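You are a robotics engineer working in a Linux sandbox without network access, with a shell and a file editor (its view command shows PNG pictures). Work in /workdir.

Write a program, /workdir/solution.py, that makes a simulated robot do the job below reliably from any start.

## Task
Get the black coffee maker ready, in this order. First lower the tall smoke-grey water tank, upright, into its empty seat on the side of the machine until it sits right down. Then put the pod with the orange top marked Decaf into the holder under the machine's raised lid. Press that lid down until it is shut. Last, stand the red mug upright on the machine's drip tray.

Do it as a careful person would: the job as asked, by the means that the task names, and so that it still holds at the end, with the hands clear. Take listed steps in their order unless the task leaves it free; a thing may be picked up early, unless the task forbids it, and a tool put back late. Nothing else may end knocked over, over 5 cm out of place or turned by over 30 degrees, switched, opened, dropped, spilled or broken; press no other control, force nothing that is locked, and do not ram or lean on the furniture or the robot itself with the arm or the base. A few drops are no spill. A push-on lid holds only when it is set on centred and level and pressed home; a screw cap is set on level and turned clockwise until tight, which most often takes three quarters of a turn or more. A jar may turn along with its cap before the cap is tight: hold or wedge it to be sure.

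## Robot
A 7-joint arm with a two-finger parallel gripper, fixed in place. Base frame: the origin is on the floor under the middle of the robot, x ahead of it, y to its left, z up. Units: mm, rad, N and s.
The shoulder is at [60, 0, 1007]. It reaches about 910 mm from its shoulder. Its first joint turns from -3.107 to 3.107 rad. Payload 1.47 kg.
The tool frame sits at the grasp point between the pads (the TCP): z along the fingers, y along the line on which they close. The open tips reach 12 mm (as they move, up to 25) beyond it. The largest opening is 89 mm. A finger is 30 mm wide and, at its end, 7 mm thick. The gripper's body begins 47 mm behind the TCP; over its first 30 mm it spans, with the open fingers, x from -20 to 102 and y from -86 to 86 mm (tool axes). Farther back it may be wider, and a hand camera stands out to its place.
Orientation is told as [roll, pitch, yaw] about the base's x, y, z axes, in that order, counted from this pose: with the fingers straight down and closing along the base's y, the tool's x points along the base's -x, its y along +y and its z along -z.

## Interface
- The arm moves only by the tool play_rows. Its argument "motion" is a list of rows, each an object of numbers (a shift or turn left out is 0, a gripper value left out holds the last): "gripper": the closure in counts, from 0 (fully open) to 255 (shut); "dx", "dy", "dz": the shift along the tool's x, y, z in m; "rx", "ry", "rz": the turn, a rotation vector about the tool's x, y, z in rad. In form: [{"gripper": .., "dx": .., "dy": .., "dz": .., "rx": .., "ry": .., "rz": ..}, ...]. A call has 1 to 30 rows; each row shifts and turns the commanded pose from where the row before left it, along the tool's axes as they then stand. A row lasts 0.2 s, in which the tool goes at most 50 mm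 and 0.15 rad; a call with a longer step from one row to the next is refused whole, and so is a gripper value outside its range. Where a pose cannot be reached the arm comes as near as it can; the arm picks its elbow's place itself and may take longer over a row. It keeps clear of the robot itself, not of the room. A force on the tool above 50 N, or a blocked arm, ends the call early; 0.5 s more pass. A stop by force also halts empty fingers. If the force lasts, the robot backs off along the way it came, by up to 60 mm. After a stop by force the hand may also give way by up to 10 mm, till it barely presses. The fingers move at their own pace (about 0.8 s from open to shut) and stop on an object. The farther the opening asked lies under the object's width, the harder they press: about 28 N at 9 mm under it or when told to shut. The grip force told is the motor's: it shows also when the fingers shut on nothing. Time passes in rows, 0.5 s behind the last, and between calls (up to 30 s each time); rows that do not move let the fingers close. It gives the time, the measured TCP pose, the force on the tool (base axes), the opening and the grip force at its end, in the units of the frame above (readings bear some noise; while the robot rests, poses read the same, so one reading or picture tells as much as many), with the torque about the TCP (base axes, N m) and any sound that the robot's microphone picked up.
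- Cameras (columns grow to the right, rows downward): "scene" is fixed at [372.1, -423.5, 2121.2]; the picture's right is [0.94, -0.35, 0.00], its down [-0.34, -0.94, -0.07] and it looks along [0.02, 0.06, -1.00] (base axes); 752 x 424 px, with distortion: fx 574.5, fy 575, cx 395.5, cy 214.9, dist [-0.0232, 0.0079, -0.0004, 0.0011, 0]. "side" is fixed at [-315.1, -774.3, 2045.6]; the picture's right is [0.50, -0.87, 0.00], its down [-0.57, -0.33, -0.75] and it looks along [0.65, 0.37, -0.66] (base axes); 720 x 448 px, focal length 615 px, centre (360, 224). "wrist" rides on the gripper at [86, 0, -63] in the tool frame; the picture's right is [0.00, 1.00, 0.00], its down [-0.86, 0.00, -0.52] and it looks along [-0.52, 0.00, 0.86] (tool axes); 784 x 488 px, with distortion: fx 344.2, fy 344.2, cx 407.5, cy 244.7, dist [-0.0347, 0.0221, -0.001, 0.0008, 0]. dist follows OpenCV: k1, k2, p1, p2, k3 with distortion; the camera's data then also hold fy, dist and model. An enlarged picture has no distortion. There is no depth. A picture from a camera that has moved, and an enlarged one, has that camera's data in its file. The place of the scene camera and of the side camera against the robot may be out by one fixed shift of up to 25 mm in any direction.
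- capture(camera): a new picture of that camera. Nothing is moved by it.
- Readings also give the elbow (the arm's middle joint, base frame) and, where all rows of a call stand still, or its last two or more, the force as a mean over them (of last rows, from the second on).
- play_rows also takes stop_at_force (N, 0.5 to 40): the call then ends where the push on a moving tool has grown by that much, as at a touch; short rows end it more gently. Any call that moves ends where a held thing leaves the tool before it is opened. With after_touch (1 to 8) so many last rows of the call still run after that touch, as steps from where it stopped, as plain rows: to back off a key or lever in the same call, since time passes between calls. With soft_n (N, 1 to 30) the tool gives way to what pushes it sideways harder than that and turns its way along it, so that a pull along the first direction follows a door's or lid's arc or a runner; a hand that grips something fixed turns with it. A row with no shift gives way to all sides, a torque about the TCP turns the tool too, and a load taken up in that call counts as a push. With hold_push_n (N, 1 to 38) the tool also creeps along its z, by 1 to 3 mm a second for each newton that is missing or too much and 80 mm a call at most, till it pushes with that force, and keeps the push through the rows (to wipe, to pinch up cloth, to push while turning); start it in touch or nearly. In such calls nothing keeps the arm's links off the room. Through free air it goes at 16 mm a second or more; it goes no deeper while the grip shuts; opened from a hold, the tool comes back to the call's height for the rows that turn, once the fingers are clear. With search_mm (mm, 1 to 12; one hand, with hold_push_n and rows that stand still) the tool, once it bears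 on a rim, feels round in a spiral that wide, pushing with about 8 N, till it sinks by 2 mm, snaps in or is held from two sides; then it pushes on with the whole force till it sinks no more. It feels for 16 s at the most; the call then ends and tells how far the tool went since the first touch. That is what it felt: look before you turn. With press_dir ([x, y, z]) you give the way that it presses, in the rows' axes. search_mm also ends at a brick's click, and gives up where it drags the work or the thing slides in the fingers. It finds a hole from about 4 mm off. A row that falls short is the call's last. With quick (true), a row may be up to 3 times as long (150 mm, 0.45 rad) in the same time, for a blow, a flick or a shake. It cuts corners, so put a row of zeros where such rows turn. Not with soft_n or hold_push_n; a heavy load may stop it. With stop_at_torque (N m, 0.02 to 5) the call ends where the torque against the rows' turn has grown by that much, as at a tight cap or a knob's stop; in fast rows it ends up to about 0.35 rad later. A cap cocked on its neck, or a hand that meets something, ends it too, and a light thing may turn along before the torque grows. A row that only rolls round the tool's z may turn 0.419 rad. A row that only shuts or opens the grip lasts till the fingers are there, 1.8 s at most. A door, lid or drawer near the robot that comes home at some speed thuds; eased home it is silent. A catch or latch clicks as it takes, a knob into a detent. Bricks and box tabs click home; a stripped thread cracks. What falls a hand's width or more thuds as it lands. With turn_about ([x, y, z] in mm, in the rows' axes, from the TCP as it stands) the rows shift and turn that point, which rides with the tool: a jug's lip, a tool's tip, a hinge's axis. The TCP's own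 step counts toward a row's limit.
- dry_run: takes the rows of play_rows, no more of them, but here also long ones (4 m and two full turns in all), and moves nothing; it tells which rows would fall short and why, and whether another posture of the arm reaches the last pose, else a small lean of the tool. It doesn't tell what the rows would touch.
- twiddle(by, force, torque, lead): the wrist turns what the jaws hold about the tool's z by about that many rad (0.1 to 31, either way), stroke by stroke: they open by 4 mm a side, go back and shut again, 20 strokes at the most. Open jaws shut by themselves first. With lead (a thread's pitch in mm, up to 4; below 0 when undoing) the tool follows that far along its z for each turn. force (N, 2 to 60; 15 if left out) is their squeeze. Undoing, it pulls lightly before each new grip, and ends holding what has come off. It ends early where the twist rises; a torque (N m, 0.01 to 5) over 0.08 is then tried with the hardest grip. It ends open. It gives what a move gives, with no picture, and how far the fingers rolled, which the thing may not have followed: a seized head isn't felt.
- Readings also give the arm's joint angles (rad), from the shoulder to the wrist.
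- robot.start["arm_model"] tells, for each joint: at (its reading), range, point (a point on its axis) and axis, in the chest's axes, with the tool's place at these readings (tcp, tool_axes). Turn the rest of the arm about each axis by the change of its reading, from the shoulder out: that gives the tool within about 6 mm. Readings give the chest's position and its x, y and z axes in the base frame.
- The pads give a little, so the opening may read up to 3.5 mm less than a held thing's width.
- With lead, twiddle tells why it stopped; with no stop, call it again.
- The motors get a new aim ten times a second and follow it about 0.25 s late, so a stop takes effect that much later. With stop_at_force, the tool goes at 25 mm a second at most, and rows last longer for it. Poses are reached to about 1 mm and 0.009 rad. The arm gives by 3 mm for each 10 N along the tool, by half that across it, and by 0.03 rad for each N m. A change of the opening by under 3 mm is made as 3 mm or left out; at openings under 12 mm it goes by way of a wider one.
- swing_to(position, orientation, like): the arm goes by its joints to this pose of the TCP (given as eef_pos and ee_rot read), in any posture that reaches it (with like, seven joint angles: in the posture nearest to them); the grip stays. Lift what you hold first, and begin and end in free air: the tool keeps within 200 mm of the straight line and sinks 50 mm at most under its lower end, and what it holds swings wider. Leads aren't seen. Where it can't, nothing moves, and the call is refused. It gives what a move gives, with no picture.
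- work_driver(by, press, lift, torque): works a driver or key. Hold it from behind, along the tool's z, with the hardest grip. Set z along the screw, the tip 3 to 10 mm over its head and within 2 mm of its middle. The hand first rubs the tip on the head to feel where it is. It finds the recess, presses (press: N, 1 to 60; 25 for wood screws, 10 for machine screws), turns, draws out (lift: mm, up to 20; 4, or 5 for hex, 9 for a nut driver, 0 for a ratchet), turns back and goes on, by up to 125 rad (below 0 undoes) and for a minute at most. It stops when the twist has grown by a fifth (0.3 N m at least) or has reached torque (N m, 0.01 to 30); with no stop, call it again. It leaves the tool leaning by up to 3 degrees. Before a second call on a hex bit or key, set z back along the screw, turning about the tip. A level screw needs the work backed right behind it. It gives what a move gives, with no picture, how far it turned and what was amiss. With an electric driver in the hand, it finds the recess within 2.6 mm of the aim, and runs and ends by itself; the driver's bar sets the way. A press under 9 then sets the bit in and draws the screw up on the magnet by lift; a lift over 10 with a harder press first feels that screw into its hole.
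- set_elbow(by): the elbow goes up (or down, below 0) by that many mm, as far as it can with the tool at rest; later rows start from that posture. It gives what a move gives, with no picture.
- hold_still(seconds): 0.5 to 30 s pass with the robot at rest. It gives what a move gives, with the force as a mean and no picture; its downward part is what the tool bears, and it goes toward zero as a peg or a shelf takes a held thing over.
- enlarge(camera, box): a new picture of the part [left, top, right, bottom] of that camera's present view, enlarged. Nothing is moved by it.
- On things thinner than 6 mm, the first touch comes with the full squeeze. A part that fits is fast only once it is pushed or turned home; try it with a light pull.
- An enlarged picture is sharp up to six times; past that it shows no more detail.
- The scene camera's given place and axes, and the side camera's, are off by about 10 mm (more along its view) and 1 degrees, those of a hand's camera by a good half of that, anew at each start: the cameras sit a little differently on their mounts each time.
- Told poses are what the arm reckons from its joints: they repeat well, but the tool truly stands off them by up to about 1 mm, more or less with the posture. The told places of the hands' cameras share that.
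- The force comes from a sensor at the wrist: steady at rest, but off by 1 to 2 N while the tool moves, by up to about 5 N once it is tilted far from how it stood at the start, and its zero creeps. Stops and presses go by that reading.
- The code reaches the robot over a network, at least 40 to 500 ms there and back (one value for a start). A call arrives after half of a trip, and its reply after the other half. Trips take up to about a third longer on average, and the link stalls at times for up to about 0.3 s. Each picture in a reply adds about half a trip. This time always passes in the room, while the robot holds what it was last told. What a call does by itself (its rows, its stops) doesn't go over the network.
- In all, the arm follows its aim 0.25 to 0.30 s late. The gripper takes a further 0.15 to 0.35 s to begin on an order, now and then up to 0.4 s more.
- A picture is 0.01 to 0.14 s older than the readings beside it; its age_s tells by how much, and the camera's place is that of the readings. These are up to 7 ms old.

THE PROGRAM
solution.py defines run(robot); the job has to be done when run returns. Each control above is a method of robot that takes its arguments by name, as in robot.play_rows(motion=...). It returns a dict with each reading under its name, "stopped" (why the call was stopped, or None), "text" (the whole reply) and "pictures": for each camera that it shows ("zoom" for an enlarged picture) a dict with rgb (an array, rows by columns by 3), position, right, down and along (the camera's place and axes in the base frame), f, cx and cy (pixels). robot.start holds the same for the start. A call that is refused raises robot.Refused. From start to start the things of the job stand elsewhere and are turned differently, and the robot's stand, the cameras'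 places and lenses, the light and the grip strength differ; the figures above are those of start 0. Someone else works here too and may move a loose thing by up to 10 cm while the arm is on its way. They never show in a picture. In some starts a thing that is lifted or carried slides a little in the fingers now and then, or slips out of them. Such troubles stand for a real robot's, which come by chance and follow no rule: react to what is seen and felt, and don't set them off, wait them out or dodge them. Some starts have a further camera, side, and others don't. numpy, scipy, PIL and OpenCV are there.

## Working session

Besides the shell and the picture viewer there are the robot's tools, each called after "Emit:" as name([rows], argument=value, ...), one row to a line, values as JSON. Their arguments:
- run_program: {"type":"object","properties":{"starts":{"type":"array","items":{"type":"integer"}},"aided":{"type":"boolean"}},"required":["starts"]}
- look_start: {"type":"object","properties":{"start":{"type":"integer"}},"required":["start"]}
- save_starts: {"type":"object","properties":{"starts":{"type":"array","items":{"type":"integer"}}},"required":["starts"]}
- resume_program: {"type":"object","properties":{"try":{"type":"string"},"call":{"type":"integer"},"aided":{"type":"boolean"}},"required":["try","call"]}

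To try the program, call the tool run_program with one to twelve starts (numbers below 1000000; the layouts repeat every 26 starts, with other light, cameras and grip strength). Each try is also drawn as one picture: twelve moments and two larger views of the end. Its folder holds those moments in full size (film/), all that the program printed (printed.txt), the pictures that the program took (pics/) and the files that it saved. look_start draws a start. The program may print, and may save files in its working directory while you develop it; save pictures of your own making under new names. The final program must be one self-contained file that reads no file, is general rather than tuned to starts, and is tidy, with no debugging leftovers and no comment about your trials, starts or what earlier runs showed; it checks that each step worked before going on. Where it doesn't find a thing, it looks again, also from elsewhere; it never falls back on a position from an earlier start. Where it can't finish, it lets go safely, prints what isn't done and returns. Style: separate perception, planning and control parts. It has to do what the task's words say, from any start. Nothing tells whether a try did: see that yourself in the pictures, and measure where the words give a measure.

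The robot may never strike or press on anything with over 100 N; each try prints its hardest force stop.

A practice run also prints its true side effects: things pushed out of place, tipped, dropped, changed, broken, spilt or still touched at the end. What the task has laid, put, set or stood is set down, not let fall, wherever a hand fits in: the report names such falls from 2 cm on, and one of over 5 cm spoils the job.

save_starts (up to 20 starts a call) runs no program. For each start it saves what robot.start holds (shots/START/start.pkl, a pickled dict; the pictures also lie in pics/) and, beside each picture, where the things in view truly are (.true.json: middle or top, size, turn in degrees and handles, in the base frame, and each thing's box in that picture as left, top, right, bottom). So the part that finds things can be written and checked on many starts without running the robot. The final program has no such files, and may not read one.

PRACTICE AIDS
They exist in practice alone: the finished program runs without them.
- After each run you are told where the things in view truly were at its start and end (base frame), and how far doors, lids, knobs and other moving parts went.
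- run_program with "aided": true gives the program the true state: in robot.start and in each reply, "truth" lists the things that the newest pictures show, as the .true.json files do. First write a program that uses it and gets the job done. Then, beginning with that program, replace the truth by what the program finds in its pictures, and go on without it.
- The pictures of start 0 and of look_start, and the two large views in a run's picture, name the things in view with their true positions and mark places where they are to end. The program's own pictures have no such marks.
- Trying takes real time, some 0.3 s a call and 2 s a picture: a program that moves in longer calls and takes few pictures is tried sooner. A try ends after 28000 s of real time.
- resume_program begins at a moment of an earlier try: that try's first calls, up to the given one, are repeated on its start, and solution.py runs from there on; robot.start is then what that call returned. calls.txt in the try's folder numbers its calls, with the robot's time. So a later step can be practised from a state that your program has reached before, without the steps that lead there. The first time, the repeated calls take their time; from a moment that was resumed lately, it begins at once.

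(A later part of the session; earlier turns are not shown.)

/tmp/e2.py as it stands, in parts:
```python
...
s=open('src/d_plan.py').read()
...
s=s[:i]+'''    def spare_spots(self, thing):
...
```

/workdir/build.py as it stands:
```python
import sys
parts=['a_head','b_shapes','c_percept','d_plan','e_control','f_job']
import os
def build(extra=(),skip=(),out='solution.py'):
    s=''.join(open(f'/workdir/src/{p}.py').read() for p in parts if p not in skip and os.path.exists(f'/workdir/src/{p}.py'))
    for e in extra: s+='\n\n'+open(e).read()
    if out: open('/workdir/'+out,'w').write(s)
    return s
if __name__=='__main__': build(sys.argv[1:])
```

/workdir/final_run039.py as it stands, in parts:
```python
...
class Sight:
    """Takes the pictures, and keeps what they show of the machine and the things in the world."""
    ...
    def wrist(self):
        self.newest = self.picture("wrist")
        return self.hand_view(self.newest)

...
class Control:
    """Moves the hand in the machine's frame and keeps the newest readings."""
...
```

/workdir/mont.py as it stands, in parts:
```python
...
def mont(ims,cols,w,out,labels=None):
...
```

Emit:
run_program(starts=[157,158,159,160,161,162,163,164,165,166,167,168])

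```text
start 157: the program ran to its end; ended at 234 s after 146 calls; force stops 0; side effects: none; picture: runs/040_start157/film.png
truly, at the start (base frame, mm): water tank middle [220.0, 390.0, 1040.0], turned 0.0 degrees; coffee pod middle [326.0, 350.0, 936.0], turned 14.0 degrees; pod holder top [330.0, 465.0, 1130.0], turned 0.0 degrees; pod lid middle [330.0, 487.0, 1240.0], turned to 61.9 degrees (shut 0.0, open 75.0); mug middle [661.0, 367.0, 963.0], turned 105.0 degrees; drip tray top [330.0, 465.0, 935.0], turned 0.0 degrees
truly, at the end (base frame, mm): water tank middle [213.0, 623.0, 1060.0], turned 0.0 degrees; coffee pod middle [329.0, 464.0, 1151.0], turned 21.0 degrees; pod holder top [330.0, 465.0, 1130.0], turned 0.0 degrees; pod lid middle [330.0, 461.0, 1189.0], turned to -0.0 degrees (shut 0.0, open 75.0); mug middle [316.0, 465.0, 983.0], turned 138.0 degrees; drip tray top [330.0, 465.0, 935.0], turned 0.0 degrees; pod coffee maker middle [291.0, 555.0, 1062.0], turned 0.0 degrees; large cup button middle [365.0, 605.0, 1212.0], slid to -0.0 (shut 0.0, open 2.0); small cup button middle [295.0, 605.0, 1212.0], slid to -0.0 (shut 0.0, open 2.0); coffee drawer middle [408.0, 547.0, 779.0], slid to 0.0 (shut 0.0, open 444.0); coffee pod box middle [537.0, 625.0, 1035.0], turned 90.0 degrees; coffee pod middle [533.0, 625.0, 940.0], turned -110.0 degrees; coffee maker power button middle [330.0, 665.0, 1212.0], slid to -0.0 (shut 0.0, open 2.0); coffee pod middle [587.0, 625.0, 940.0], turned 130.0 degrees; coffee pod middle [533.0, 676.0, 940.0], turned -70.0 degrees; coffee pod middle [587.0, 676.0, 940.0], turned 170.0 degrees
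truly, parts that move: pod lid turns from 0 (shut) to 75 (open) degrees: 61.9 at the start, -0 to 61.9 on the way, -0 at the end; large cup button slides from 0 (shut) to 2 (open) mm: -0 at the start, -0 to -0 on the way, -0 at the end; small cup button slides from 0 (shut) to 2 (open) mm: -0 at the start, -0 to -0 on the way, -0 at the end; coffee maker power button slides from 0 (shut) to 2 (open) mm: -0 at the start, -0 to -0 on the way, -0 at the end; disc tray slides from 0 (shut) to 135 (open) mm: 0 at the start, 0 to 0 on the way, 0 at the end; radio power button slides from 0 (shut) to 2 (open) mm: -0 at the start, -0 to -0 on the way, -0 at the end; disc play button slides from 0 (shut) to 2 (open) mm: -0 at the start, -0 to -0 on the way, -0 at the end; next track button slides from 0 (shut) to 2 (open) mm: -0 at the start, -0 to -0 on the way, -0 at the end
The coffee maker is ready.

start 158: the program ran to its end; ended at 262 s after 173 calls; force stops 0; side effects: none; picture: runs/040_start158/film.png
truly, at the start (base frame, mm): water tank middle [163.0, 502.0, 1040.0], turned 45.0 degrees; water tank seat top [-7.0, 660.0, 935.0], turned 45.0 degrees; coffee pod middle [293.0, 505.0, 936.0], turned -173.0 degrees; pod holder top [187.0, 633.0, 1130.0], turned 45.0 degrees; pod lid middle [172.0, 648.0, 1240.0], turned to 61.9 degrees (shut 0.0, open 75.0); mug middle [338.0, 797.0, 963.0], turned -120.0 degrees; drip tray top [187.0, 633.0, 935.0], turned 45.0 degrees
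truly, at the end (base frame, mm): water tank middle [-7.0, 663.0, 1060.0], turned 45.0 degrees; coffee pod middle [190.0, 629.0, 1151.0], turned 173.0 degrees; pod holder top [187.0, 633.0, 1130.0], turned 45.0 degrees; pod lid middle [190.0, 630.0, 1189.0], turned to -0.0 degrees (shut 0.0, open 75.0); mug middle [194.0, 611.0, 983.0], turned -75.0 degrees; drip tray top [187.0, 633.0, 935.0], turned 45.0 degrees; pod coffee maker middle [96.0, 669.0, 1062.0], turned 45.0 degrees; small cup button middle [64.0, 707.0, 1212.0], slid to -0.0 (shut 0.0, open 2.0); large cup button middle [113.0, 757.0, 1212.0], slid to -0.0 (shut 0.0, open 2.0); coffee maker power button middle [46.0, 774.0, 1212.0], slid to -0.0 (shut 0.0, open 2.0); coffee drawer middle [184.0, 746.0, 779.0], slid to 0.0 (shut 0.0, open 444.0)
truly, parts that move: pod lid turns from 0 (shut) to 75 (open) degrees: 61.9 at the start, -0 to 61.9 on the way, -0 at the end; large cup button slides from 0 (shut) to 2 (open) mm: -0 at the start, -0 to -0 on the way, -0 at the end; small cup button slides from 0 (shut) to 2 (open) mm: -0 at the start, -0 to -0 on the way, -0 at the end; coffee maker power button slides from 0 (shut) to 2 (open) mm: -0 at the start, -0 to -0 on the way, -0 at the end; disc tray slides from 0 (shut) to 135 (open) mm: 0 at the start, 0 to 0 on the way, 0 at the end; radio power button slides from 0 (shut) to 2 (open) mm: -0 at the start, -0 to -0 on the way, -0 at the end; coffee drawer slides from 0 (shut) to 444 (open) mm: 0 at the start, 0 to 0 on the way, 0 at the end; disc play button slides from 0 (shut) to 2 (open) mm: -0 at the start, -0 to -0 on the way, -0 at the end
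The coffee maker is ready.

start 159: the program ran to its end; ended at 207 s after 139 calls; force stops 0; side effects: none; picture: runs/040_start159/film.png
truly, at the start (base frame, mm): water tank middle [163.0, 502.0, 1040.0], turned 45.0 degrees; water tank seat top [-7.0, 660.0, 935.0], turned 45.0 degrees; coffee pod middle [457.0, 682.0, 936.0], turned 36.0 degrees; pod holder top [187.0, 633.0, 1130.0], turned 45.0 degrees; pod lid middle [172.0, 648.0, 1240.0], turned to 61.9 degrees (shut 0.0, open 75.0); mug middle [335.0, 728.0, 963.0], turned -176.0 degrees; drip tray top [187.0, 633.0, 935.0], turned 45.0 degrees
truly, at the end (base frame, mm): water tank middle [-6.0, 661.0, 1060.0], turned 45.0 degrees; coffee pod middle [187.0, 634.0, 1151.0], turned 60.0 degrees; pod holder top [187.0, 633.0, 1130.0], turned 45.0 degrees; pod lid middle [190.0, 630.0, 1189.0], turned to -0.0 degrees (shut 0.0, open 75.0); mug middle [179.0, 618.0, 983.0], turned -160.0 degrees; drip tray top [187.0, 633.0, 935.0], turned 45.0 degrees; pod coffee maker middle [96.0, 669.0, 1062.0], turned 45.0 degrees; large cup button middle [113.0, 757.0, 1212.0], slid to -0.0 (shut 0.0, open 2.0); small cup button middle [64.0, 707.0, 1212.0], slid to -0.0 (shut 0.0, open 2.0); coffee drawer middle [184.0, 746.0, 779.0], slid to 0.0 (shut 0.0, open 444.0); coffee pod middle [292.0, 892.0, 940.0], turned 135.0 degrees; coffee maker power button middle [46.0, 774.0, 1212.0], slid to -0.0 (shut 0.0, open 2.0); coffee pod box middle [220.0, 892.0, 1035.0], turned 135.0 degrees; coffee pod middle [218.0, 890.0, 940.0], turned -65.0 degrees; coffee pod middle [256.0, 928.0, 940.0], turned 175.0 degrees; coffee pod middle [182.0, 926.0, 940.0], turned -25.0 degrees
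truly, parts that move: pod lid turns from 0 (shut) to 75 (open) degrees: 61.9 at the start, -0 to 61.9 on the way, -0 at the end; large cup button slides from 0 (shut) to 2 (open) mm: -0 at the start, -0 to -0 on the way, -0 at the end; small cup button slides from 0 (shut) to 2 (open) mm: -0 at the start, -0 to -0 on the way, -0 at the end; coffee maker power button slides from 0 (shut) to 2 (open) mm: -0 at the start, -0 to -0 on the way, -0 at the end; disc tray slides from 0 (shut) to 135 (open) mm: 0 at the start, 0 to 0 on the way, 0 at the end; radio power button slides from 0 (shut) to 2 (open) mm: -0 at the start, -0 to -0 on the way, -0 at the end; coffee drawer slides from 0 (shut) to 444 (open) mm: 0 at the start, 0 to 0 on the way, 0 at the end; chip clip jaw turns from 0 (shut) to 24 (open) degrees: -0 at the start, -0 to -0 on the way, -0 at the end
The coffee maker is ready.

start 160: the program ran to its end; ended at 295 s after 192 calls; force stops 0; side effects: none; picture: runs/040_start160/film.png
truly, at the start (base frame, mm): water tank middle [420.0, 290.0, 1040.0], turned 0.0 degrees; coffee pod middle [550.0, 204.0, 936.0], turned -71.0 degrees; pod holder top [530.0, 365.0, 1130.0], turned 0.0 degrees; pod lid middle [530.0, 387.0, 1240.0], turned to 61.9 degrees (shut 0.0, open 75.0); mug middle [931.0, 227.0, 963.0], turned 168.0 degrees; drip tray top [530.0, 365.0, 935.0], turned 0.0 degrees
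truly, at the end (base frame, mm): water tank middle [412.0, 523.0, 1060.0], turned 0.0 degrees; coffee pod middle [528.0, 364.0, 1151.0], turned -72.0 degrees; pod holder top [530.0, 365.0, 1130.0], turned 0.0 degrees; pod lid middle [530.0, 361.0, 1189.0], turned to -0.0 degrees (shut 0.0, open 75.0); mug middle [520.0, 346.0, 983.0], turned -122.0 degrees; drip tray top [530.0, 365.0, 935.0], turned 0.0 degrees; pod coffee maker middle [491.0, 455.0, 1062.0], turned 0.0 degrees; small cup button middle [495.0, 505.0, 1212.0], slid to -0.0 (shut 0.0, open 2.0); large cup button middle [565.0, 505.0, 1212.0], slid to -0.0 (shut 0.0, open 2.0); coffee maker power button middle [530.0, 565.0, 1212.0], slid to -0.0 (shut 0.0, open 2.0); coffee drawer middle [608.0, 447.0, 779.0], slid to 0.0 (shut 0.0, open 444.0); coffee pod middle [733.0, 474.0, 940.0], turned -150.0 degrees
truly, parts that move: pod lid turns from 0 (shut) to 75 (open) degrees: 61.9 at the start, -0 to 61.9 on the way, -0 at the end; large cup button slides from 0 (shut) to 2 (open) mm: -0 at the start, -0 to -0 on the way, -0 at the end; small cup button slides from 0 (shut) to 2 (open) mm: -0 at the start, -0 to -0 on the way, -0 at the end; coffee maker power button slides from 0 (shut) to 2 (open) mm: -0 at the start, -0 to -0 on the way, -0 at the end; disc tray slides from 0 (shut) to 135 (open) mm: 0 at the start, 0 to 0 on the way, 0 at the end; radio power button slides from 0 (shut) to 2 (open) mm: -0 at the start, -0 to -0 on the way, -0 at the end; coffee drawer slides from 0 (shut) to 444 (open) mm: 0 at the start, 0 to 0 on the way, 0 at the end; disc play button slides from 0 (shut) to 2 (open) mm: -0 at the start, -0 to -0 on the way, -0 at the end
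The mug is not where it was; looking again.
The coffee maker is ready.

start 161: the program ran to its end; ended at 255 s after 181 calls; force stops 0; side effects: none; picture: runs/040_start161/film.png
truly, at the start (base frame, mm): water tank middle [420.0, 290.0, 1040.0], turned 0.0 degrees; water tank seat top [412.0, 522.0, 935.0], turned 0.0 degrees; coffee pod middle [657.0, 359.0, 936.0], turned -56.0 degrees; pod holder top [530.0, 365.0, 1130.0], turned 0.0 degrees; pod lid middle [530.0, 387.0, 1240.0], turned to 61.9 degrees (shut 0.0, open 75.0); mug middle [908.0, 275.0, 963.0], turned 29.0 degrees; drip tray top [530.0, 365.0, 935.0], turned 0.0 degrees
truly, at the end (base frame, mm): water tank middle [411.0, 522.0, 1060.0], turned 0.0 degrees; coffee pod middle [530.0, 364.0, 1151.0], turned -38.0 degrees; pod holder top [530.0, 365.0, 1130.0], turned 0.0 degrees; pod lid middle [530.0, 361.0, 1189.0], turned to -0.0 degrees (shut 0.0, open 75.0); mug middle [542.0, 365.0, 983.0], turned 43.0 degrees; drip tray top [530.0, 365.0, 935.0], turned 0.0 degrees; pod coffee maker middle [491.0, 455.0, 1062.0], turned 0.0 degrees; small cup button middle [495.0, 505.0, 1212.0], slid to -0.0 (shut 0.0, open 2.0); large cup button middle [565.0, 505.0, 1212.0], slid to -0.0 (shut 0.0, open 2.0); coffee drawer middle [608.0, 447.0, 779.0], slid to 0.0 (shut 0.0, open 444.0); coffee maker power button middle [530.0, 565.0, 1212.0], slid to -0.0 (shut 0.0, open 2.0); coffee pod middle [733.0, 525.0, 940.0], turned -110.0 degrees; coffee pod box middle [737.0, 525.0, 1035.0], turned 90.0 degrees; coffee pod middle [787.0, 525.0, 940.0], turned 130.0 degrees
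truly, parts that move: pod lid turns from 0 (shut) to 75 (open) degrees: 61.9 at the start, -0 to 61.9 on the way, -0 at the end; large cup button slides from 0 (shut) to 2 (open) mm: -0 at the start, -0 to -0 on the way, -0 at the end; small cup button slides from 0 (shut) to 2 (open) mm: -0 at the start, -0 to -0 on the way, -0 at the end; coffee maker power button slides from 0 (shut) to 2 (open) mm: -0 at the start, -0 to -0 on the way, -0 at the end; disc tray slides from 0 (shut) to 135 (open) mm: 0 at the start, 0 to 0 on the way, 0 at the end; radio power button slides from 0 (shut) to 2 (open) mm: -0 at the start, -0 to -0 on the way, -0 at the end; coffee drawer slides from 0 (shut) to 444 (open) mm: 0 at the start, 0 to 0 on the way, 0 at the end; chip clip jaw turns from 0 (shut) to 24 (open) degrees: -0 at the start, -0 to -0 on the way, -0 at the end
The pod is not where it was; looking again.
The mug has slid in the fingers; looking again.
The coffee maker is ready.

start 162: the program ran to its end; ended at 227 s after 162 calls; force stops 0; side effects: none; picture: runs/040_start162/film.png
truly, at the start (base frame, mm): water tank middle [562.0, -63.0, 1040.0], turned -134.0 degrees; water tank seat top [731.0, 148.0, 935.0], turned -45.0 degrees; coffee pod middle [819.0, -191.0, 936.0], turned -102.0 degrees; pod holder top [704.0, -46.0, 1130.0], turned -45.0 degrees; pod lid middle [719.0, -31.0, 1240.0], turned to 61.9 degrees (shut 0.0, open 75.0); mug middle [775.0, -322.0, 963.0], turned 52.0 degrees; drip tray top [704.0, -46.0, 935.0], turned -45.0 degrees
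truly, at the end (base frame, mm): water tank middle [730.0, 151.0, 1060.0], turned -45.0 degrees; coffee pod middle [702.0, -44.0, 1151.0], turned -60.0 degrees; pod holder top [704.0, -46.0, 1130.0], turned -45.0 degrees; pod lid middle [701.0, -49.0, 1189.0], turned to -0.0 degrees (shut 0.0, open 75.0); mug middle [694.0, -35.0, 983.0], turned 96.0 degrees; drip tray top [704.0, -46.0, 935.0], turned -45.0 degrees; pod coffee maker middle [739.0, 46.0, 1062.0], turned -45.0 degrees; large cup button middle [827.0, 28.0, 1212.0], slid to -0.0 (shut 0.0, open 2.0); coffee pod middle [924.0, -112.0, 940.0], turned 165.0 degrees; small cup button middle [778.0, 78.0, 1212.0], slid to -0.0 (shut 0.0, open 2.0); coffee pod middle [962.0, -151.0, 940.0], turned 45.0 degrees; coffee drawer middle [817.0, -43.0, 779.0], slid to 0.0 (shut 0.0, open 444.0); coffee pod box middle [963.0, -79.0, 1035.0], turned 45.0 degrees; coffee pod middle [960.0, -76.0, 940.0], turned -155.0 degrees; coffee maker power button middle [845.0, 95.0, 1212.0], slid to -0.0 (shut 0.0, open 2.0); coffee pod middle [998.0, -115.0, 940.0], turned 85.0 degrees
truly, parts that move: pod lid turns from 0 (shut) to 75 (open) degrees: 61.9 at the start, -0 to 61.9 on the way, -0 at the end; large cup button slides from 0 (shut) to 2 (open) mm: -0 at the start, -0 to -0 on the way, -0 at the end; small cup button slides from 0 (shut) to 2 (open) mm: -0 at the start, -0 to -0 on the way, -0 at the end; coffee maker power button slides from 0 (shut) to 2 (open) mm: -0 at the start, -0 to -0 on the way, -0 at the end; disc tray slides from 0 (shut) to 135 (open) mm: 0 at the start, 0 to 0 on the way, 0 at the end; radio power button slides from 0 (shut) to 2 (open) mm: -0 at the start, -0 to -0 on the way,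 -0 at the end; right glass cabinet door turns from 0 (shut) to 100 (open) degrees: 0 at the start, 0 to 0 on the way, 0 at the end; left dish cabinet door turns from 0 (shut) to 100 (open) degrees: 0 at the start, 0 to 0 on the way, 0 at the end
The mug is not where it was; looking again.
The coffee maker is ready.

start 163: the program ran to its end; ended at 322 s after 182 calls; force stops 0; side effects: none; picture: runs/040_start163/film.png
truly, at the start (base frame, mm): water tank middle [320.0, 390.0, 1040.0], turned 0.0 degrees; water tank seat top [312.0, 622.0, 935.0], turned 0.0 degrees; coffee pod middle [523.0, 318.0, 936.0], turned -107.0 degrees; pod holder top [430.0, 465.0, 1130.0], turned 0.0 degrees; pod lid middle [430.0, 487.0, 1240.0], turned to 61.9 degrees (shut 0.0, open 75.0); mug middle [700.0, 331.0, 963.0], turned 109.0 degrees; drip tray top [430.0, 465.0, 935.0], turned 0.0 degrees
truly, at the end (base frame, mm): water tank middle [310.0, 618.0, 1060.0], turned -1.0 degrees; coffee pod middle [430.0, 465.0, 1151.0], turned -102.0 degrees; pod holder top [430.0, 465.0, 1130.0], turned 0.0 degrees; pod lid middle [430.0, 461.0, 1189.0], turned to -0.0 degrees (shut 0.0, open 75.0); mug middle [416.0, 465.0, 983.0], turned 137.0 degrees; drip tray top [430.0, 465.0, 935.0], turned 0.0 degrees; pod coffee maker middle [391.0, 555.0, 1062.0], turned 0.0 degrees; large cup button middle [465.0, 605.0, 1212.0], slid to -0.0 (shut 0.0, open 2.0); coffee pod middle [633.0, 574.0, 940.0], turned -150.0 degrees; small cup button middle [395.0, 605.0, 1212.0], slid to -0.0 (shut 0.0, open 2.0); coffee pod middle [687.0, 574.0, 940.0], turned 90.0 degrees; coffee drawer middle [508.0, 547.0, 779.0], slid to 0.0 (shut 0.0, open 444.0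); coffee pod box middle [637.0, 625.0, 1035.0], turned 90.0 degrees; coffee pod middle [633.0, 625.0, 940.0], turned -110.0 degrees; coffee maker power button middle [430.0, 665.0, 1212.0], slid to -0.0 (shut 0.0, open 2.0); coffee pod middle [687.0, 625.0, 940.0], turned 130.0 degrees
truly, parts that move: pod lid turns from 0 (shut) to 75 (open) degrees: 61.9 at the start, -0 to 61.9 on the way, -0 at the end; large cup button slides from 0 (shut) to 2 (open) mm: -0 at the start, -0 to -0 on the way, -0 at the end; small cup button slides from 0 (shut) to 2 (open) mm: -0 at the start, -0 to -0 on the way, -0 at the end; coffee maker power button slides from 0 (shut) to 2 (open) mm: -0 at the start, -0 to -0 on the way, -0 at the end; radio power button slides from 0 (shut) to 2 (open) mm: -0 at the start, -0 to -0 on the way, -0 at the end; disc play button slides from 0 (shut) to 2 (open) mm: -0 at the start, -0 to -0 on the way, -0 at the end; disc tray slides from 0 (shut) to 135 (open) mm: 0 at the start, 0 to 0 on the way, 0 at the end; coffee drawer slides from 0 (shut) to 444 (open) mm: 0 at the start, 0 to 0 on the way, 0 at the end
The tank slipped out; looking again.
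The coffee maker is ready.

start 164: the program ran to its end; ended at 359 s after 215 calls; force stops 0; side effects: none; picture: runs/040_start164/film.png
truly, at the start (base frame, mm): water tank middle [440.0, -270.0, 1040.0], turned -90.0 degrees; water tank seat top [672.0, -262.0, 935.0], turned -90.0 degrees; coffee pod middle [482.0, -531.0, 936.0], turned -123.0 degrees; pod holder top [515.0, -380.0, 1130.0], turned -90.0 degrees; pod lid middle [537.0, -380.0, 1240.0], turned to 61.9 degrees (shut 0.0, open 75.0); mug middle [389.0, -677.0, 963.0], turned 152.0 degrees; drip tray top [515.0, -380.0, 935.0], turned -90.0 degrees
truly, at the end (base frame, mm): water tank middle [673.0, -261.0, 1060.0], turned -90.0 degrees; coffee pod middle [514.0, -379.0, 1151.0], turned -123.0 degrees; pod holder top [515.0, -380.0, 1130.0], turned -90.0 degrees; pod lid middle [511.0, -380.0, 1189.0], turned to -0.0 degrees (shut 0.0, open 75.0); mug middle [492.0, -385.0, 983.0], turned -165.0 degrees; drip tray top [515.0, -380.0, 935.0], turned -90.0 degrees; pod coffee maker middle [605.0, -340.0, 1062.0], turned -90.0 degrees; coffee pod middle [624.0, -583.0, 940.0], turned 120.0 degrees; large cup button middle [655.0, -415.0, 1212.0], slid to -0.0 (shut 0.0, open 2.0); small cup button middle [655.0, -345.0, 1212.0], slid to -0.0 (shut 0.0, open 2.0); coffee pod middle [624.0, -637.0, 940.0], turned 0.0 degrees; coffee drawer middle [597.0, -458.0, 779.0], slid to 0.0 (shut 0.0, open 444.0); coffee pod box middle [675.0, -587.0, 1035.0], turned 0.0 degrees; coffee pod middle [675.0, -583.0, 940.0], turned 160.0 degrees; coffee maker power button middle [715.0, -380.0, 1212.0], slid to -0.0 (shut 0.0, open 2.0); coffee pod middle [675.0, -637.0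, 940.0], turned 40.0 degrees
truly, parts that move: pod lid turns from 0 (shut) to 75 (open) degrees: 61.9 at the start, -0 to 61.9 on the way, -0 at the end; large cup button slides from 0 (shut) to 2 (open) mm: -0 at the start, -0 to -0 on the way, -0 at the end; small cup button slides from 0 (shut) to 2 (open) mm: -0 at the start, -0 to -0 on the way, -0 at the end; coffee maker power button slides from 0 (shut) to 2 (open) mm: -0 at the start, -0 to -0 on the way, -0 at the end; disc tray slides from 0 (shut) to 135 (open) mm: 0 at the start, 0 to 0 on the way, 0 at the end; radio power button slides from 0 (shut) to 2 (open) mm: -0 at the start, -0 to -0 on the way, -0 at the end; disc play button slides from 0 (shut) to 2 (open) mm: -0 at the start, -0 to -0 on the way, -0 at the end; coffee drawer slides from 0 (shut) to 444 (open) mm: 0 at the start, 0 to 0 on the way, 0 at the end
The mug was held up on its way; looking again.
The coffee maker is ready.

start 165: the program ran to its end; ended at 461 s after 296 calls; force stops 1, the hardest at 50 N; side effects: none; picture: runs/040_start165/film.png
truly, at the start (base frame, mm): water tank middle [120.0, 490.0, 1040.0], turned 0.0 degrees; water tank seat top [112.0, 722.0, 935.0], turned 0.0 degrees; coffee pod middle [239.0, 434.0, 936.0], turned -161.0 degrees; pod holder top [230.0, 565.0, 1130.0], turned 0.0 degrees; pod lid middle [230.0, 587.0, 1240.0], turned to 61.9 degrees (shut 0.0, open 75.0); mug middle [458.0, 550.0, 963.0], turned -100.0 degrees; drip tray top [230.0, 565.0, 935.0], turned 0.0 degrees
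truly, at the end (base frame, mm): water tank middle [113.0, 722.0, 1060.0], turned 0.0 degrees; coffee pod middle [233.0, 562.0, 1151.0], turned 142.0 degrees; pod holder top [230.0, 565.0, 1130.0], turned 0.0 degrees; pod lid middle [230.0, 561.0, 1189.0], turned to -0.0 degrees (shut 0.0, open 75.0); mug middle [215.0, 574.0, 983.0], turned 137.0 degrees; drip tray top [230.0, 565.0, 935.0], turned 0.0 degrees; pod coffee maker middle [191.0, 655.0, 1062.0], turned 0.0 degrees; small cup button middle [195.0, 705.0, 1212.0], slid to -0.0 (shut 0.0, open 2.0); large cup button middle [265.0, 705.0, 1212.0], slid to -0.0 (shut 0.0, open 2.0); coffee drawer middle [308.0, 647.0, 779.0], slid to 0.0 (shut 0.0, open 444.0); coffee maker power button middle [230.0, 765.0, 1212.0], slid to -0.0 (shut 0.0, open 2.0); coffee pod middle [487.0, 674.0, 940.0], turned 90.0 degrees; coffee pod box middle [437.0, 725.0, 1035.0], turned 90.0 degrees; coffee pod middle [487.0, 725.0, 940.0], turned 130.0 degrees; coffee pod middle [433.0, 776.0, 940.0], turned -70.0 degrees
truly, parts that move: pod lid turns from 0 (shut) to 75 (open) degrees: 61.9 at the start, -0 to 61.9 on the way, -0 at the end; large cup button slides from 0 (shut) to 2 (open) mm: -0 at the start, -0 to -0 on the way, -0 at the end; small cup button slides from 0 (shut) to 2 (open) mm: -0 at the start, -0 to -0 on the way, -0 at the end; coffee maker power button slides from 0 (shut) to 2 (open) mm: -0 at the start, -0 to -0 on the way, -0 at the end; disc tray slides from 0 (shut) to 135 (open) mm: 0 at the start, 0 to 0 on the way, 0 at the end; radio power button slides from 0 (shut) to 2 (open) mm: -0 at the start, -0 to -0 on the way, -0 at the end; left dish cabinet door turns from 0 (shut) to 100 (open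) degrees: 0 at the start, 0 to 0 on the way, 0 at the end; disc play button slides from 0 (shut) to 2 (open) mm: -0 at the start, -0 to -0 on the way, -0 at the end
The pod slipped out; looking again.
The mug was held up on its way; looking again.
The mug has slid in the fingers; looking again.
The coffee maker is ready.

start 166: the program ran to its end; ended at 210 s after 153 calls; force stops 0; side effects: none; picture: runs/040_start166/film.png
truly, at the start (base frame, mm): water tank middle [320.0, 290.0, 1040.0], turned 0.0 degrees; water tank seat top [312.0, 522.0, 935.0], turned 0.0 degrees; coffee pod middle [468.0, 247.0, 936.0], turned 38.0 degrees; pod holder top [430.0, 365.0, 1130.0], turned 0.0 degrees; pod lid middle [430.0, 387.0, 1240.0], turned to 61.9 degrees (shut 0.0, open 75.0); mug middle [813.0, 227.0, 963.0], turned 1.0 degrees; drip tray top [430.0, 365.0, 935.0], turned 0.0 degrees
truly, at the end (base frame, mm): water tank middle [311.0, 524.0, 1060.0], turned 1.0 degrees; coffee pod middle [432.0, 365.0, 1151.0], turned 31.0 degrees; pod holder top [430.0, 365.0, 1130.0], turned 0.0 degrees; pod lid middle [430.0, 361.0, 1189.0], turned to -0.0 degrees (shut 0.0, open 75.0); mug middle [444.0, 366.0, 983.0], turned 42.0 degrees; drip tray top [430.0, 365.0, 935.0], turned 0.0 degrees; pod coffee maker middle [391.0, 455.0, 1062.0], turned 0.0 degrees; large cup button middle [465.0, 505.0, 1212.0], slid to -0.0 (shut 0.0, open 2.0); small cup button middle [395.0, 505.0, 1212.0], slid to -0.0 (shut 0.0, open 2.0); coffee maker power button middle [430.0, 565.0, 1212.0], slid to -0.0 (shut 0.0, open 2.0); coffee pod box middle [637.0, 525.0, 1035.0], turned 90.0 degrees; coffee pod middle [633.0, 525.0, 940.0], turned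 -110.0 degrees; coffee pod middle [687.0, 525.0, 940.0], turned 130.0 degrees; coffee pod middle [633.0, 576.0, 940.0], turned -70.0 degrees
truly, parts that move: pod lid turns from 0 (shut) to 75 (open) degrees: 61.9 at the start, -0 to 61.9 on the way, -0 at the end; large cup button slides from 0 (shut) to 2 (open) mm: -0 at the start, -0 to -0 on the way, -0 at the end; small cup button slides from 0 (shut) to 2 (open) mm: -0 at the start, -0 to -0 on the way, -0 at the end; coffee maker power button slides from 0 (shut) to 2 (open) mm: -0 at the start, -0 to -0 on the way, -0 at the end; disc tray slides from 0 (shut) to 135 (open) mm: 0 at the start, 0 to 0 on the way, 0 at the end; radio power button slides from 0 (shut) to 2 (open) mm: -0 at the start, -0 to -0 on the way, -0 at the end; coffee drawer slides from 0 (shut) to 444 (open) mm: 0 at the start, 0 to 0 on the way, 0 at the end; disc play button slides from 0 (shut) to 2 (open) mm: -0 at the start, -0 to -0 on the way, -0 at the end
The mug is not where it was; looking again.
The coffee maker is ready.

start 167: the program ran to its end; ended at 246 s after 174 calls; force stops 0; side effects: none; picture: runs/040_start167/film.png
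truly, at the start (base frame, mm): water tank middle [320.0, 390.0, 1040.0], turned 0.0 degrees; water tank seat top [312.0, 622.0, 935.0], turned 0.0 degrees; coffee pod middle [591.0, 304.0, 936.0], turned 90.0 degrees; pod holder top [430.0, 465.0, 1130.0], turned 0.0 degrees; pod lid middle [430.0, 487.0, 1240.0], turned to 61.9 degrees (shut 0.0, open 75.0); mug middle [717.0, 406.0, 963.0], turned -72.0 degrees; drip tray top [430.0, 465.0, 935.0], turned 0.0 degrees
truly, at the end (base frame, mm): water tank middle [314.0, 623.0, 1060.0], turned -1.0 degrees; coffee pod middle [429.0, 465.0, 1151.0], turned 87.0 degrees; pod holder top [430.0, 465.0, 1130.0], turned 0.0 degrees; pod lid middle [430.0, 461.0, 1189.0], turned to -0.0 degrees (shut 0.0, open 75.0); mug middle [717.0, 406.0, 963.0], turned -72.0 degrees; drip tray top [430.0, 465.0, 935.0], turned 0.0 degrees; small cup button middle [395.0, 605.0, 1212.0], slid to -0.0 (shut 0.0, open 2.0); large cup button middle [465.0, 605.0, 1212.0], slid to -0.0 (shut 0.0, open 2.0); coffee maker power button middle [430.0, 665.0, 1212.0], slid to -0.0 (shut 0.0, open 2.0); pod coffee maker middle [391.0, 555.0, 1062.0], turned 0.0 degrees
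truly, parts that move: pod lid turns from 0 (shut) to 75 (open) degrees: 61.9 at the start, -0 to 61.9 on the way, -0 at the end; large cup button slides from 0 (shut) to 2 (open) mm: -0 at the start, -0 to -0 on the way, -0 at the end; small cup button slides from 0 (shut) to 2 (open) mm: -0 at the start, -0 to -0 on the way, -0 at the end; coffee maker power button slides from 0 (shut) to 2 (open) mm: -0 at the start, -0 to -0 on the way, -0 at the end; radio power button slides from 0 (shut) to 2 (open) mm: -0 at the start, -0 to -0 on the way, -0 at the end; disc tray slides from 0 (shut) to 135 (open) mm: 0 at the start, 0 to 0 on the way, 0 at the end; disc play button slides from 0 (shut) to 2 (open) mm: -0 at the start, -0 to -0 on the way, -0 at the end; coffee drawer slides from 0 (shut) to 444 (open) mm: 0 at the start, 0 to 0 on the way, 0 at the end
The pod is not where it was; looking again.
Stopped: the lid's catch didn't take. Not done: the lid is not shut; the mug is not on the drip tray.

start 168: the program ran to its end; ended at 234 s after 139 calls; force stops 0; side effects: none; picture: runs/040_start168/film.png
truly, at the start (base frame, mm): water tank middle [573.0, -163.0, 1040.0], turned -45.0 degrees; water tank seat top [731.0, 7.0, 935.0], turned -45.0 degrees; coffee pod middle [634.0, -286.0, 936.0], turned 155.0 degrees; pod holder top [704.0, -187.0, 1130.0], turned -45.0 degrees; pod lid middle [719.0, -172.0, 1240.0], turned to 61.9 degrees (shut 0.0, open 75.0); mug middle [772.0, -376.0, 963.0], turned 5.0 degrees; drip tray top [704.0, -187.0, 935.0], turned -45.0 degrees; whiskey glass middle [671.0, 256.0, 1260.0], turned -49.0 degrees; whiskey glass middle [600.0, 330.0, 1260.0], turned -33.0 degrees; small cup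 button middle [778.0, -64.0, 1212.0], slid to -0.0 (shut 0.0, open 2.0); tumbler middle [640.0, 289.0, 1503.0], turned -33.0 degrees; whiskey glass middle [460.0, 474.0, 1260.0], turned -47.0 degrees; tumbler middle [580.0, 345.0, 1503.0], turned -39.0 degrees; whiskey glass middle [743.0, 330.0, 1260.0], turned -34.0 degrees; whiskey glass middle [674.0, 403.0, 1260.0], turned -42.0 degrees; whiskey glass middle [602.0, 468.0, 1260.0], turned -46.0 degrees
truly, at the end (base frame, mm): water tank middle [732.0, 9.0, 1060.0], turned -45.0 degrees; coffee pod middle [705.0, -187.0, 1151.0], turned 149.0 degrees; pod holder top [704.0, -187.0, 1130.0], turned -45.0 degrees; pod lid middle [701.0, -190.0, 1189.0], turned to -0.0 degrees (shut 0.0, open 75.0); mug middle [714.0, -195.0, 983.0], turned 2.0 degrees; drip tray top [704.0, -187.0, 935.0], turned -45.0 degrees; pod coffee maker middle [739.0, -96.0, 1062.0], turned -45.0 degrees; small cup button middle [778.0, -64.0, 1212.0], slid to -0.0 (shut 0.0, open 2.0); large cup button middle [827.0, -113.0, 1212.0], slid to -0.0 (shut 0.0, open 2.0); coffee pod middle [924.0, -254.0, 940.0], turned 165.0 degrees; coffee drawer middle [817.0, -184.0, 779.0], slid to 0.0 (shut 0.0, open 444.0); coffee maker power button middle [845.0, -46.0, 1212.0], slid to -0.0 (shut 0.0, open 2.0); coffee pod middle [962.0, -292.0, 940.0], turned 45.0 degrees; coffee pod middle [960.0, -218.0, 940.0], turned -155.0 degrees; coffee pod box middle [963.0, -220.0, 1035.0], turned 45.0 degrees; coffee pod middle [998.0, -256.0, 940.0], turned 85.0 degrees
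truly, parts that move: pod lid turns from 0 (shut) to 75 (open) degrees: 61.9 at the start, -0 to 61.9 on the way, -0 at the end; small cup button slides from 0 (shut) to 2 (open) mm: -0 at the start, -0 to -0 on the way, -0 at the end; large cup button slides from 0 (shut) to 2 (open) mm: -0 at the start, -0 to -0 on the way, -0 at the end; coffee maker power button slides from 0 (shut) to 2 (open) mm: -0 at the start, -0 to -0 on the way, -0 at the end; disc tray slides from 0 (shut) to 135 (open) mm: 0 at the start, 0 to 0 on the way, 0 at the end; radio power button slides from 0 (shut) to 2 (open) mm: -0 at the start, -0 to -0 on the way, -0 at the end; coffee drawer slides from 0 (shut) to 444 (open) mm: 0 at the start, 0 to 0 on the way, 0 at the end; disc play button slides from 0 (shut) to 2 (open) mm: -0 at the start, -0 to -0 on the way, -0 at the end
The coffee maker is ready.
```

```bash
cd /workdir; ls runs/040_start167/pics/*.png | tail -8 | tr '\n' ' '; tail -62 runs/040_start167/calls.txt | awk '{printf "%s:%s:%s ", $1,$2,substr($4,1,4)}'; cat mont.py; python3 - <<'EOF'
import glob,cv2
from mont import mont
fs=sorted(glob.glob('runs/040_start167/pics/*wrist.png'))[-4:]
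mont([cv2.imread(f)[:,:,::-1].copy() for f in fs],4,380,'v/m.png',[f[-13:] for f in fs])
EOF
```

```text
runs/040_start167/pics/109_wrist.png runs/040_start167/pics/112_wrist.png runs/040_start167/pics/114_wrist.png runs/040_start167/pics/120_wrist.png runs/040_start167/pics/126_wrist.png runs/040_start167/pics/153_wrist.png runs/040_start167/pics/179_wrist.png runs/040_start167/pics/203_wrist.png 113:170.6:play 114:171.6:play 115:172.6:play 116:173.6:play 117:174.6:play 118:175.6:play 119:176.6:play 120:177.6:play 121:178.6:play 122:179.7:play 123:180.7:play 124:181.6:play 125:182.6:play 126:183.6:play 127:185.1:play 128:187.7:play 129:187.7:capt 130:190.8:play 131:192.0:play 132:194.4:play 133:198.9:play 134:199.9:play 135:200.9:play 136:201.9:play 137:202.9:play 138:203.9:play 139:204.9:play 140:205.9:play 141:206.9:play 142:207.9:play 143:208.9:play 144:209.9:play 145:210.9:play 146:211.9:play 147:212.9:play 148:213.9:play 149:214.9:play 150:216.3:play 151:218.9:play 152:219.0:capt 153:221.5:play 154:222.3:play 155:224.7:play 156:226.9:play 157:227.9:play 158:229.1:play 159:230.1:play 160:231.1:play 161:232.1:play 162:233.1:play 163:234.1:play 164:235.1:play 165:236.1:play 166:237.1:play 167:238.1:play 168:239.1:play 169:240.1:play 170:241.1:play 171:242.1:play 172:243.5:play 173:246.1:play 174:246.2:capt import pickle,sys,cv2,numpy as np
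def mont(ims,cols,w,out,labels=None):
    t=[]
    for i,im in enumerate(ims):
        h=int(im.shape[0]*w/im.shape[1]); x=cv2.resize(im,(w,h),interpolation=cv2.INTER_AREA if w<im.shape[1] else cv2.INTER_CUBIC)
        if labels: cv2.putText(x,str(labels[i]),(3,16),0,0.55,(255,255,0),2)
        t.append(x)
    H=max(x.shape[0] for x in t); rows=(len(t)+cols-1)//cols
    M=np.zeros((rows*H,cols*w,3),np.uint8)
    for i,x in enumerate(t): M[(i//cols)*H:(i//cols)*H+x.shape[0],(i%cols)*w:(i%cols+1)*w]=x
    cv2.imwrite(out,M[:,:,::-1])
if __name__=='__main__':
    cam=sys.argv[1]; ss=eval(sys.argv[2]); 
    mont([pickle.load(open(f'shots/{s}/start.pkl','rb'))['pictures'][cam]['rgb'] for s in ss],int(sys.argv[3]),int(sys.argv[4]),'v/m.png',list(ss))
```

View /workdir/v/m.png

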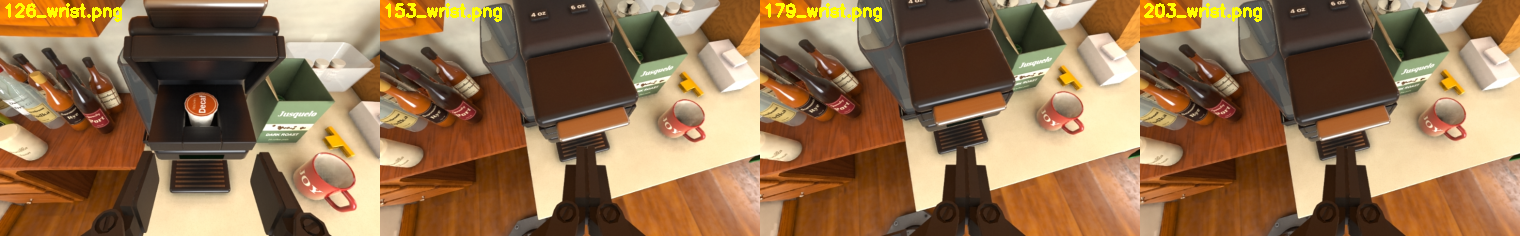

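```bash
cd /workdir && tail -n +80 dev.py; cat > devlid.py <<'EOF'
_la=Sight.lid_angle
def _lid_angle(s,view):
    a=_la(s,view);print('  lid angle',a,'clicked',s.hand.clicked);return a
Sight.lid_angle=_lid_angle
_pl2=Control.play
LOG=[]
def _play2(s,poses,**o):
    ok=_pl2(s,poses,**o);r=s.reading
    f=_sys._getframe(1);names=[]
    while f: names.append(f.f_code.co_name);f=f.f_back
    LOG.append(dict(t=r['t'],tool=s.tool,force=s.force,heard=r.get('heard'),stopped=s.stopped,names=names[:6],o=o,w=s.width,goal=poses[-1],text=r['text']));_pk.dump(LOG,open('log.pkl','wb'))
    return ok
Control.play=_play2
EOF
python3 build.py dev.py devlid.py
```

```text
        def g(**kw):
            try: return f(**kw)
            except s._r.Refused as e: print('  REFUSED',k,str(e)[:300],{a:np.round(b,2).tolist() for a,b in kw.items() if a in('position','orientation')});raise
        return g
def run(robot): _run(_R(robot))
```

Emit:
run_program(starts=[164,165,167])

```text
start 164: the program ran to its end; ended at 249 s after 143 calls; force stops 0; side effects: none; picture: runs/041_start164/film.png
truly, at the start (base frame, mm): water tank middle [440.0, -270.0, 1040.0], turned -90.0 degrees; water tank seat top [672.0, -262.0, 935.0], turned -90.0 degrees; coffee pod middle [482.0, -531.0, 936.0], turned -123.0 degrees; pod holder top [515.0, -380.0, 1130.0], turned -90.0 degrees; pod lid middle [537.0, -380.0, 1240.0], turned to 61.9 degrees (shut 0.0, open 75.0); mug middle [389.0, -677.0, 963.0], turned 152.0 degrees; drip tray top [515.0, -380.0, 935.0], turned -90.0 degrees
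truly, at the end (base frame, mm): water tank middle [672.0, -263.0, 1060.0], turned -90.0 degrees; coffee pod middle [515.0, -380.0, 1151.0], turned -114.0 degrees; pod holder top [515.0, -380.0, 1130.0], turned -90.0 degrees; pod lid middle [511.0, -380.0, 1189.0], turned to -0.0 degrees (shut 0.0, open 75.0); mug middle [492.0, -380.0, 983.0], turned 180.0 degrees; drip tray top [515.0, -380.0, 935.0], turned -90.0 degrees; pod coffee maker middle [605.0, -341.0, 1062.0], turned -90.0 degrees; small cup button middle [655.0, -345.0, 1212.0], slid to -0.0 (shut 0.0, open 2.0); large cup button middle [655.0, -415.0, 1212.0], slid to -0.0 (shut 0.0, open 2.0); coffee pod middle [624.0, -583.0, 940.0], turned 120.0 degrees; coffee drawer middle [597.0, -458.0, 779.0], slid to 0.0 (shut 0.0, open 444.0); coffee pod middle [624.0, -637.0, 940.0], turned 0.0 degrees; coffee maker power button middle [715.0, -380.0, 1212.0], slid to -0.0 (shut 0.0, open 2.0); coffee pod box middle [675.0, -587.0, 1035.0], turned 0.0 degrees; coffee pod middle [675.0, -583.0, 940.0], turned 160.0 degrees
truly, parts that move: pod lid turns from 0 (shut) to 75 (open) degrees: 61.9 at the start, -0 to 61.9 on the way, -0 at the end; large cup button slides from 0 (shut) to 2 (open) mm: -0 at the start, -0 to -0 on the way, -0 at the end; small cup button slides from 0 (shut) to 2 (open) mm: -0 at the start, -0 to -0 on the way, -0 at the end; coffee maker power button slides from 0 (shut) to 2 (open) mm: -0 at the start, -0 to -0 on the way, -0 at the end; disc tray slides from 0 (shut) to 135 (open) mm: 0 at the start, 0 to 0 on the way, 0 at the end; radio power button slides from 0 (shut) to 2 (open) mm: -0 at the start, -0 to -0 on the way, -0 at the end; disc play button slides from 0 (shut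) to 2 (open) mm: -0 at the start, -0 to -0 on the way, -0 at the end; next track button slides from 0 (shut) to 2 (open) mm: -0 at the start, -0 to -0 on the way, -0 at the end
tank:wall c8 h90 d40 [-109.6  -75.4  915. ]
pod:top c8 h90 d21 [150.8 -32.7 915. ]
  lid angle 0.0 clicked True
mug:handle c5 h64 d30 [ 306.1 -110.3  915. ]
The coffee maker is ready.

start 165: the program ran to its end; ended at 248 s after 159 calls; force stops 0; side effects: none; picture: runs/041_start165/film.png
truly, at the start (base frame, mm): water tank middle [120.0, 490.0, 1040.0], turned 0.0 degrees; water tank seat top [112.0, 722.0, 935.0], turned 0.0 degrees; coffee pod middle [239.0, 434.0, 936.0], turned -161.0 degrees; pod holder top [230.0, 565.0, 1130.0], turned 0.0 degrees; pod lid middle [230.0, 587.0, 1240.0], turned to 61.9 degrees (shut 0.0, open 75.0); mug middle [458.0, 550.0, 963.0], turned -100.0 degrees; drip tray top [230.0, 565.0, 935.0], turned 0.0 degrees
truly, at the end (base frame, mm): water tank middle [112.0, 723.0, 1060.0], turned 0.0 degrees; coffee pod middle [231.0, 562.0, 1151.0], turned -175.0 degrees; pod holder top [230.0, 565.0, 1130.0], turned 0.0 degrees; pod lid middle [230.0, 561.0, 1189.0], turned to -0.0 degrees (shut 0.0, open 75.0); mug middle [234.0, 542.0, 983.0], turned -75.0 degrees; drip tray top [230.0, 565.0, 935.0], turned 0.0 degrees; pod coffee maker middle [191.0, 655.0, 1062.0], turned 0.0 degrees; large cup button middle [265.0, 705.0, 1212.0], slid to -0.0 (shut 0.0, open 2.0); small cup button middle [195.0, 705.0, 1212.0], slid to -0.0 (shut 0.0, open 2.0); coffee pod middle [487.0, 674.0, 940.0], turned 90.0 degrees; coffee drawer middle [308.0, 647.0, 779.0], slid to 0.0 (shut 0.0, open 444.0); coffee pod box middle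 [437.0, 725.0, 1035.0], turned 90.0 degrees; coffee maker power button middle [230.0, 765.0, 1212.0], slid to -0.0 (shut 0.0, open 2.0); coffee pod middle [487.0, 725.0, 940.0], turned 130.0 degrees
truly, parts that move: pod lid turns from 0 (shut) to 75 (open) degrees: 61.9 at the start, -0 to 61.9 on the way, -0 at the end; large cup button slides from 0 (shut) to 2 (open) mm: -0 at the start, -0 to -0 on the way, -0 at the end; small cup button slides from 0 (shut) to 2 (open) mm: -0 at the start, -0 to -0 on the way, -0 at the end; coffee maker power button slides from 0 (shut) to 2 (open) mm: -0 at the start, -0 to -0 on the way, -0 at the end; disc tray slides from 0 (shut) to 135 (open) mm: 0 at the start, 0 to 0 on the way, 0 at the end; radio power button slides from 0 (shut) to 2 (open) mm: -0 at the start, -0 to -0 on the way, -0 at the end; disc play button slides from 0 (shut) to 2 (open) mm: -0 at the start, -0 to -0 on the way, -0 at the end; next track button slides from 0 (shut) to 2 (open) mm: -0 at the start, -0 to -0 on the way, -0 at the end
tank:wall c14 h90 d40 [-109.6  -75.2  915. ]
  t55.7 pic13 slid tank [ 0.9 -0.8 -4.4] 0.1 at [-122.1  -28.5  964.4]
pod:top c9 h105 d21 [   9.2 -130.5  915. ]
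  lid angle 0.0 clicked True
mug:handle c5 h82 d30 [230.6   2.3 915. ]
The coffee maker is ready.

start 167: the program ran to its end; ended at 325 s after 247 calls; force stops 0; side effects: none; picture: runs/041_start167/film.png
truly, at the start (base frame, mm): water tank middle [320.0, 390.0, 1040.0], turned 0.0 degrees; water tank seat top [312.0, 622.0, 935.0], turned 0.0 degrees; coffee pod middle [591.0, 304.0, 936.0], turned 90.0 degrees; pod holder top [430.0, 465.0, 1130.0], turned 0.0 degrees; pod lid middle [430.0, 487.0, 1240.0], turned to 61.9 degrees (shut 0.0, open 75.0); mug middle [717.0, 406.0, 963.0], turned -72.0 degrees; drip tray top [430.0, 465.0, 935.0], turned 0.0 degrees
truly, at the end (base frame, mm): water tank middle [313.0, 624.0, 1060.0], turned 0.0 degrees; coffee pod middle [426.0, 464.0, 1151.0], turned 90.0 degrees; pod holder top [430.0, 465.0, 1130.0], turned 0.0 degrees; pod lid middle [430.0, 461.0, 1189.0], turned to -0.0 degrees (shut 0.0, open 75.0); mug middle [428.0, 442.0, 983.0], turned -90.0 degrees; drip tray top [430.0, 465.0, 935.0], turned 0.0 degrees; pod coffee maker middle [391.0, 555.0, 1062.0], turned 0.0 degrees; small cup button middle [395.0, 605.0, 1212.0], slid to -0.0 (shut 0.0, open 2.0); large cup button middle [465.0, 605.0, 1212.0], slid to -0.0 (shut 0.0, open 2.0); coffee pod middle [633.0, 574.0, 940.0], turned -150.0 degrees; coffee drawer middle [508.0, 547.0, 779.0], slid to 0.0 (shut 0.0, open 444.0); coffee pod middle [687.0, 574.0, 940.0], turned 90.0 degrees; coffee maker power button middle [430.0, 665.0, 1212.0], slid to -0.0 (shut 0.0, open 2.0); coffee pod box middle [637.0, 625.0, 1035.0], turned 90.0 degrees; coffee pod middle [633.0, 625.0, 940.0], turned -110.0 degrees
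truly, parts that move: pod lid turns from 0 (shut) to 75 (open) degrees: 61.9 at the start, -0 to 61.9 on the way, -0 at the end; large cup button slides from 0 (shut) to 2 (open) mm: -0 at the start, -0 to -0 on the way, -0 at the end; small cup button slides from 0 (shut) to 2 (open) mm: -0 at the start, -0 to -0 on the way, -0 at the end; coffee maker power button slides from 0 (shut) to 2 (open) mm: -0 at the start, -0 to -0 on the way, -0 at the end; radio power button slides from 0 (shut) to 2 (open) mm: -0 at the start, -0 to -0 on the way, -0 at the end; disc tray slides from 0 (shut) to 135 (open) mm: 0 at the start, 0 to 0 on the way, 0 at the end; disc play button slides from 0 (shut) to 2 (open) mm: -0 at the start, -0 to -0 on the way, -0 at the end; coffee drawer slides from 0 (shut) to 444 (open) mm: 0 at the start, 0 to 0 on the way, 0 at the end
  swing off [0.38, -1.02, 0.18, 2.38, 0.77, 0.78, -0.67] [1.87, -0.76, -0.33, 1.88, 2.28, -1.0, -2.52] None
tank:wall c8 h90 d40 [-109.   -75.5  915. ]
  t60.3 pic11 slid tank [ -1.4  -0.9 -18.7] 0.3 at [-112.   -77.2  914.7]
The tank has slid in the fingers; looking again.
tank:wall c7 h90 d40 [-119.4  -75.3  915. ]
pod:top c8 h90 d21 [ 161.  -160.3  915. ]
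  t143.5 pic30 check_place pod None
The pod is not where it was; looking again.
pod:top c8 h90 d21 [ 103.3 -119.6  915. ]
  squeeze 26.8 44.4
  lid angle 1.25 clicked True
mug:*brim c6 h65 d45 [281.2 -41.4 915. ]
mug:handle c5 h60 d20 [ 170.4 -135.6  915. ]
The coffee maker is ready.
```

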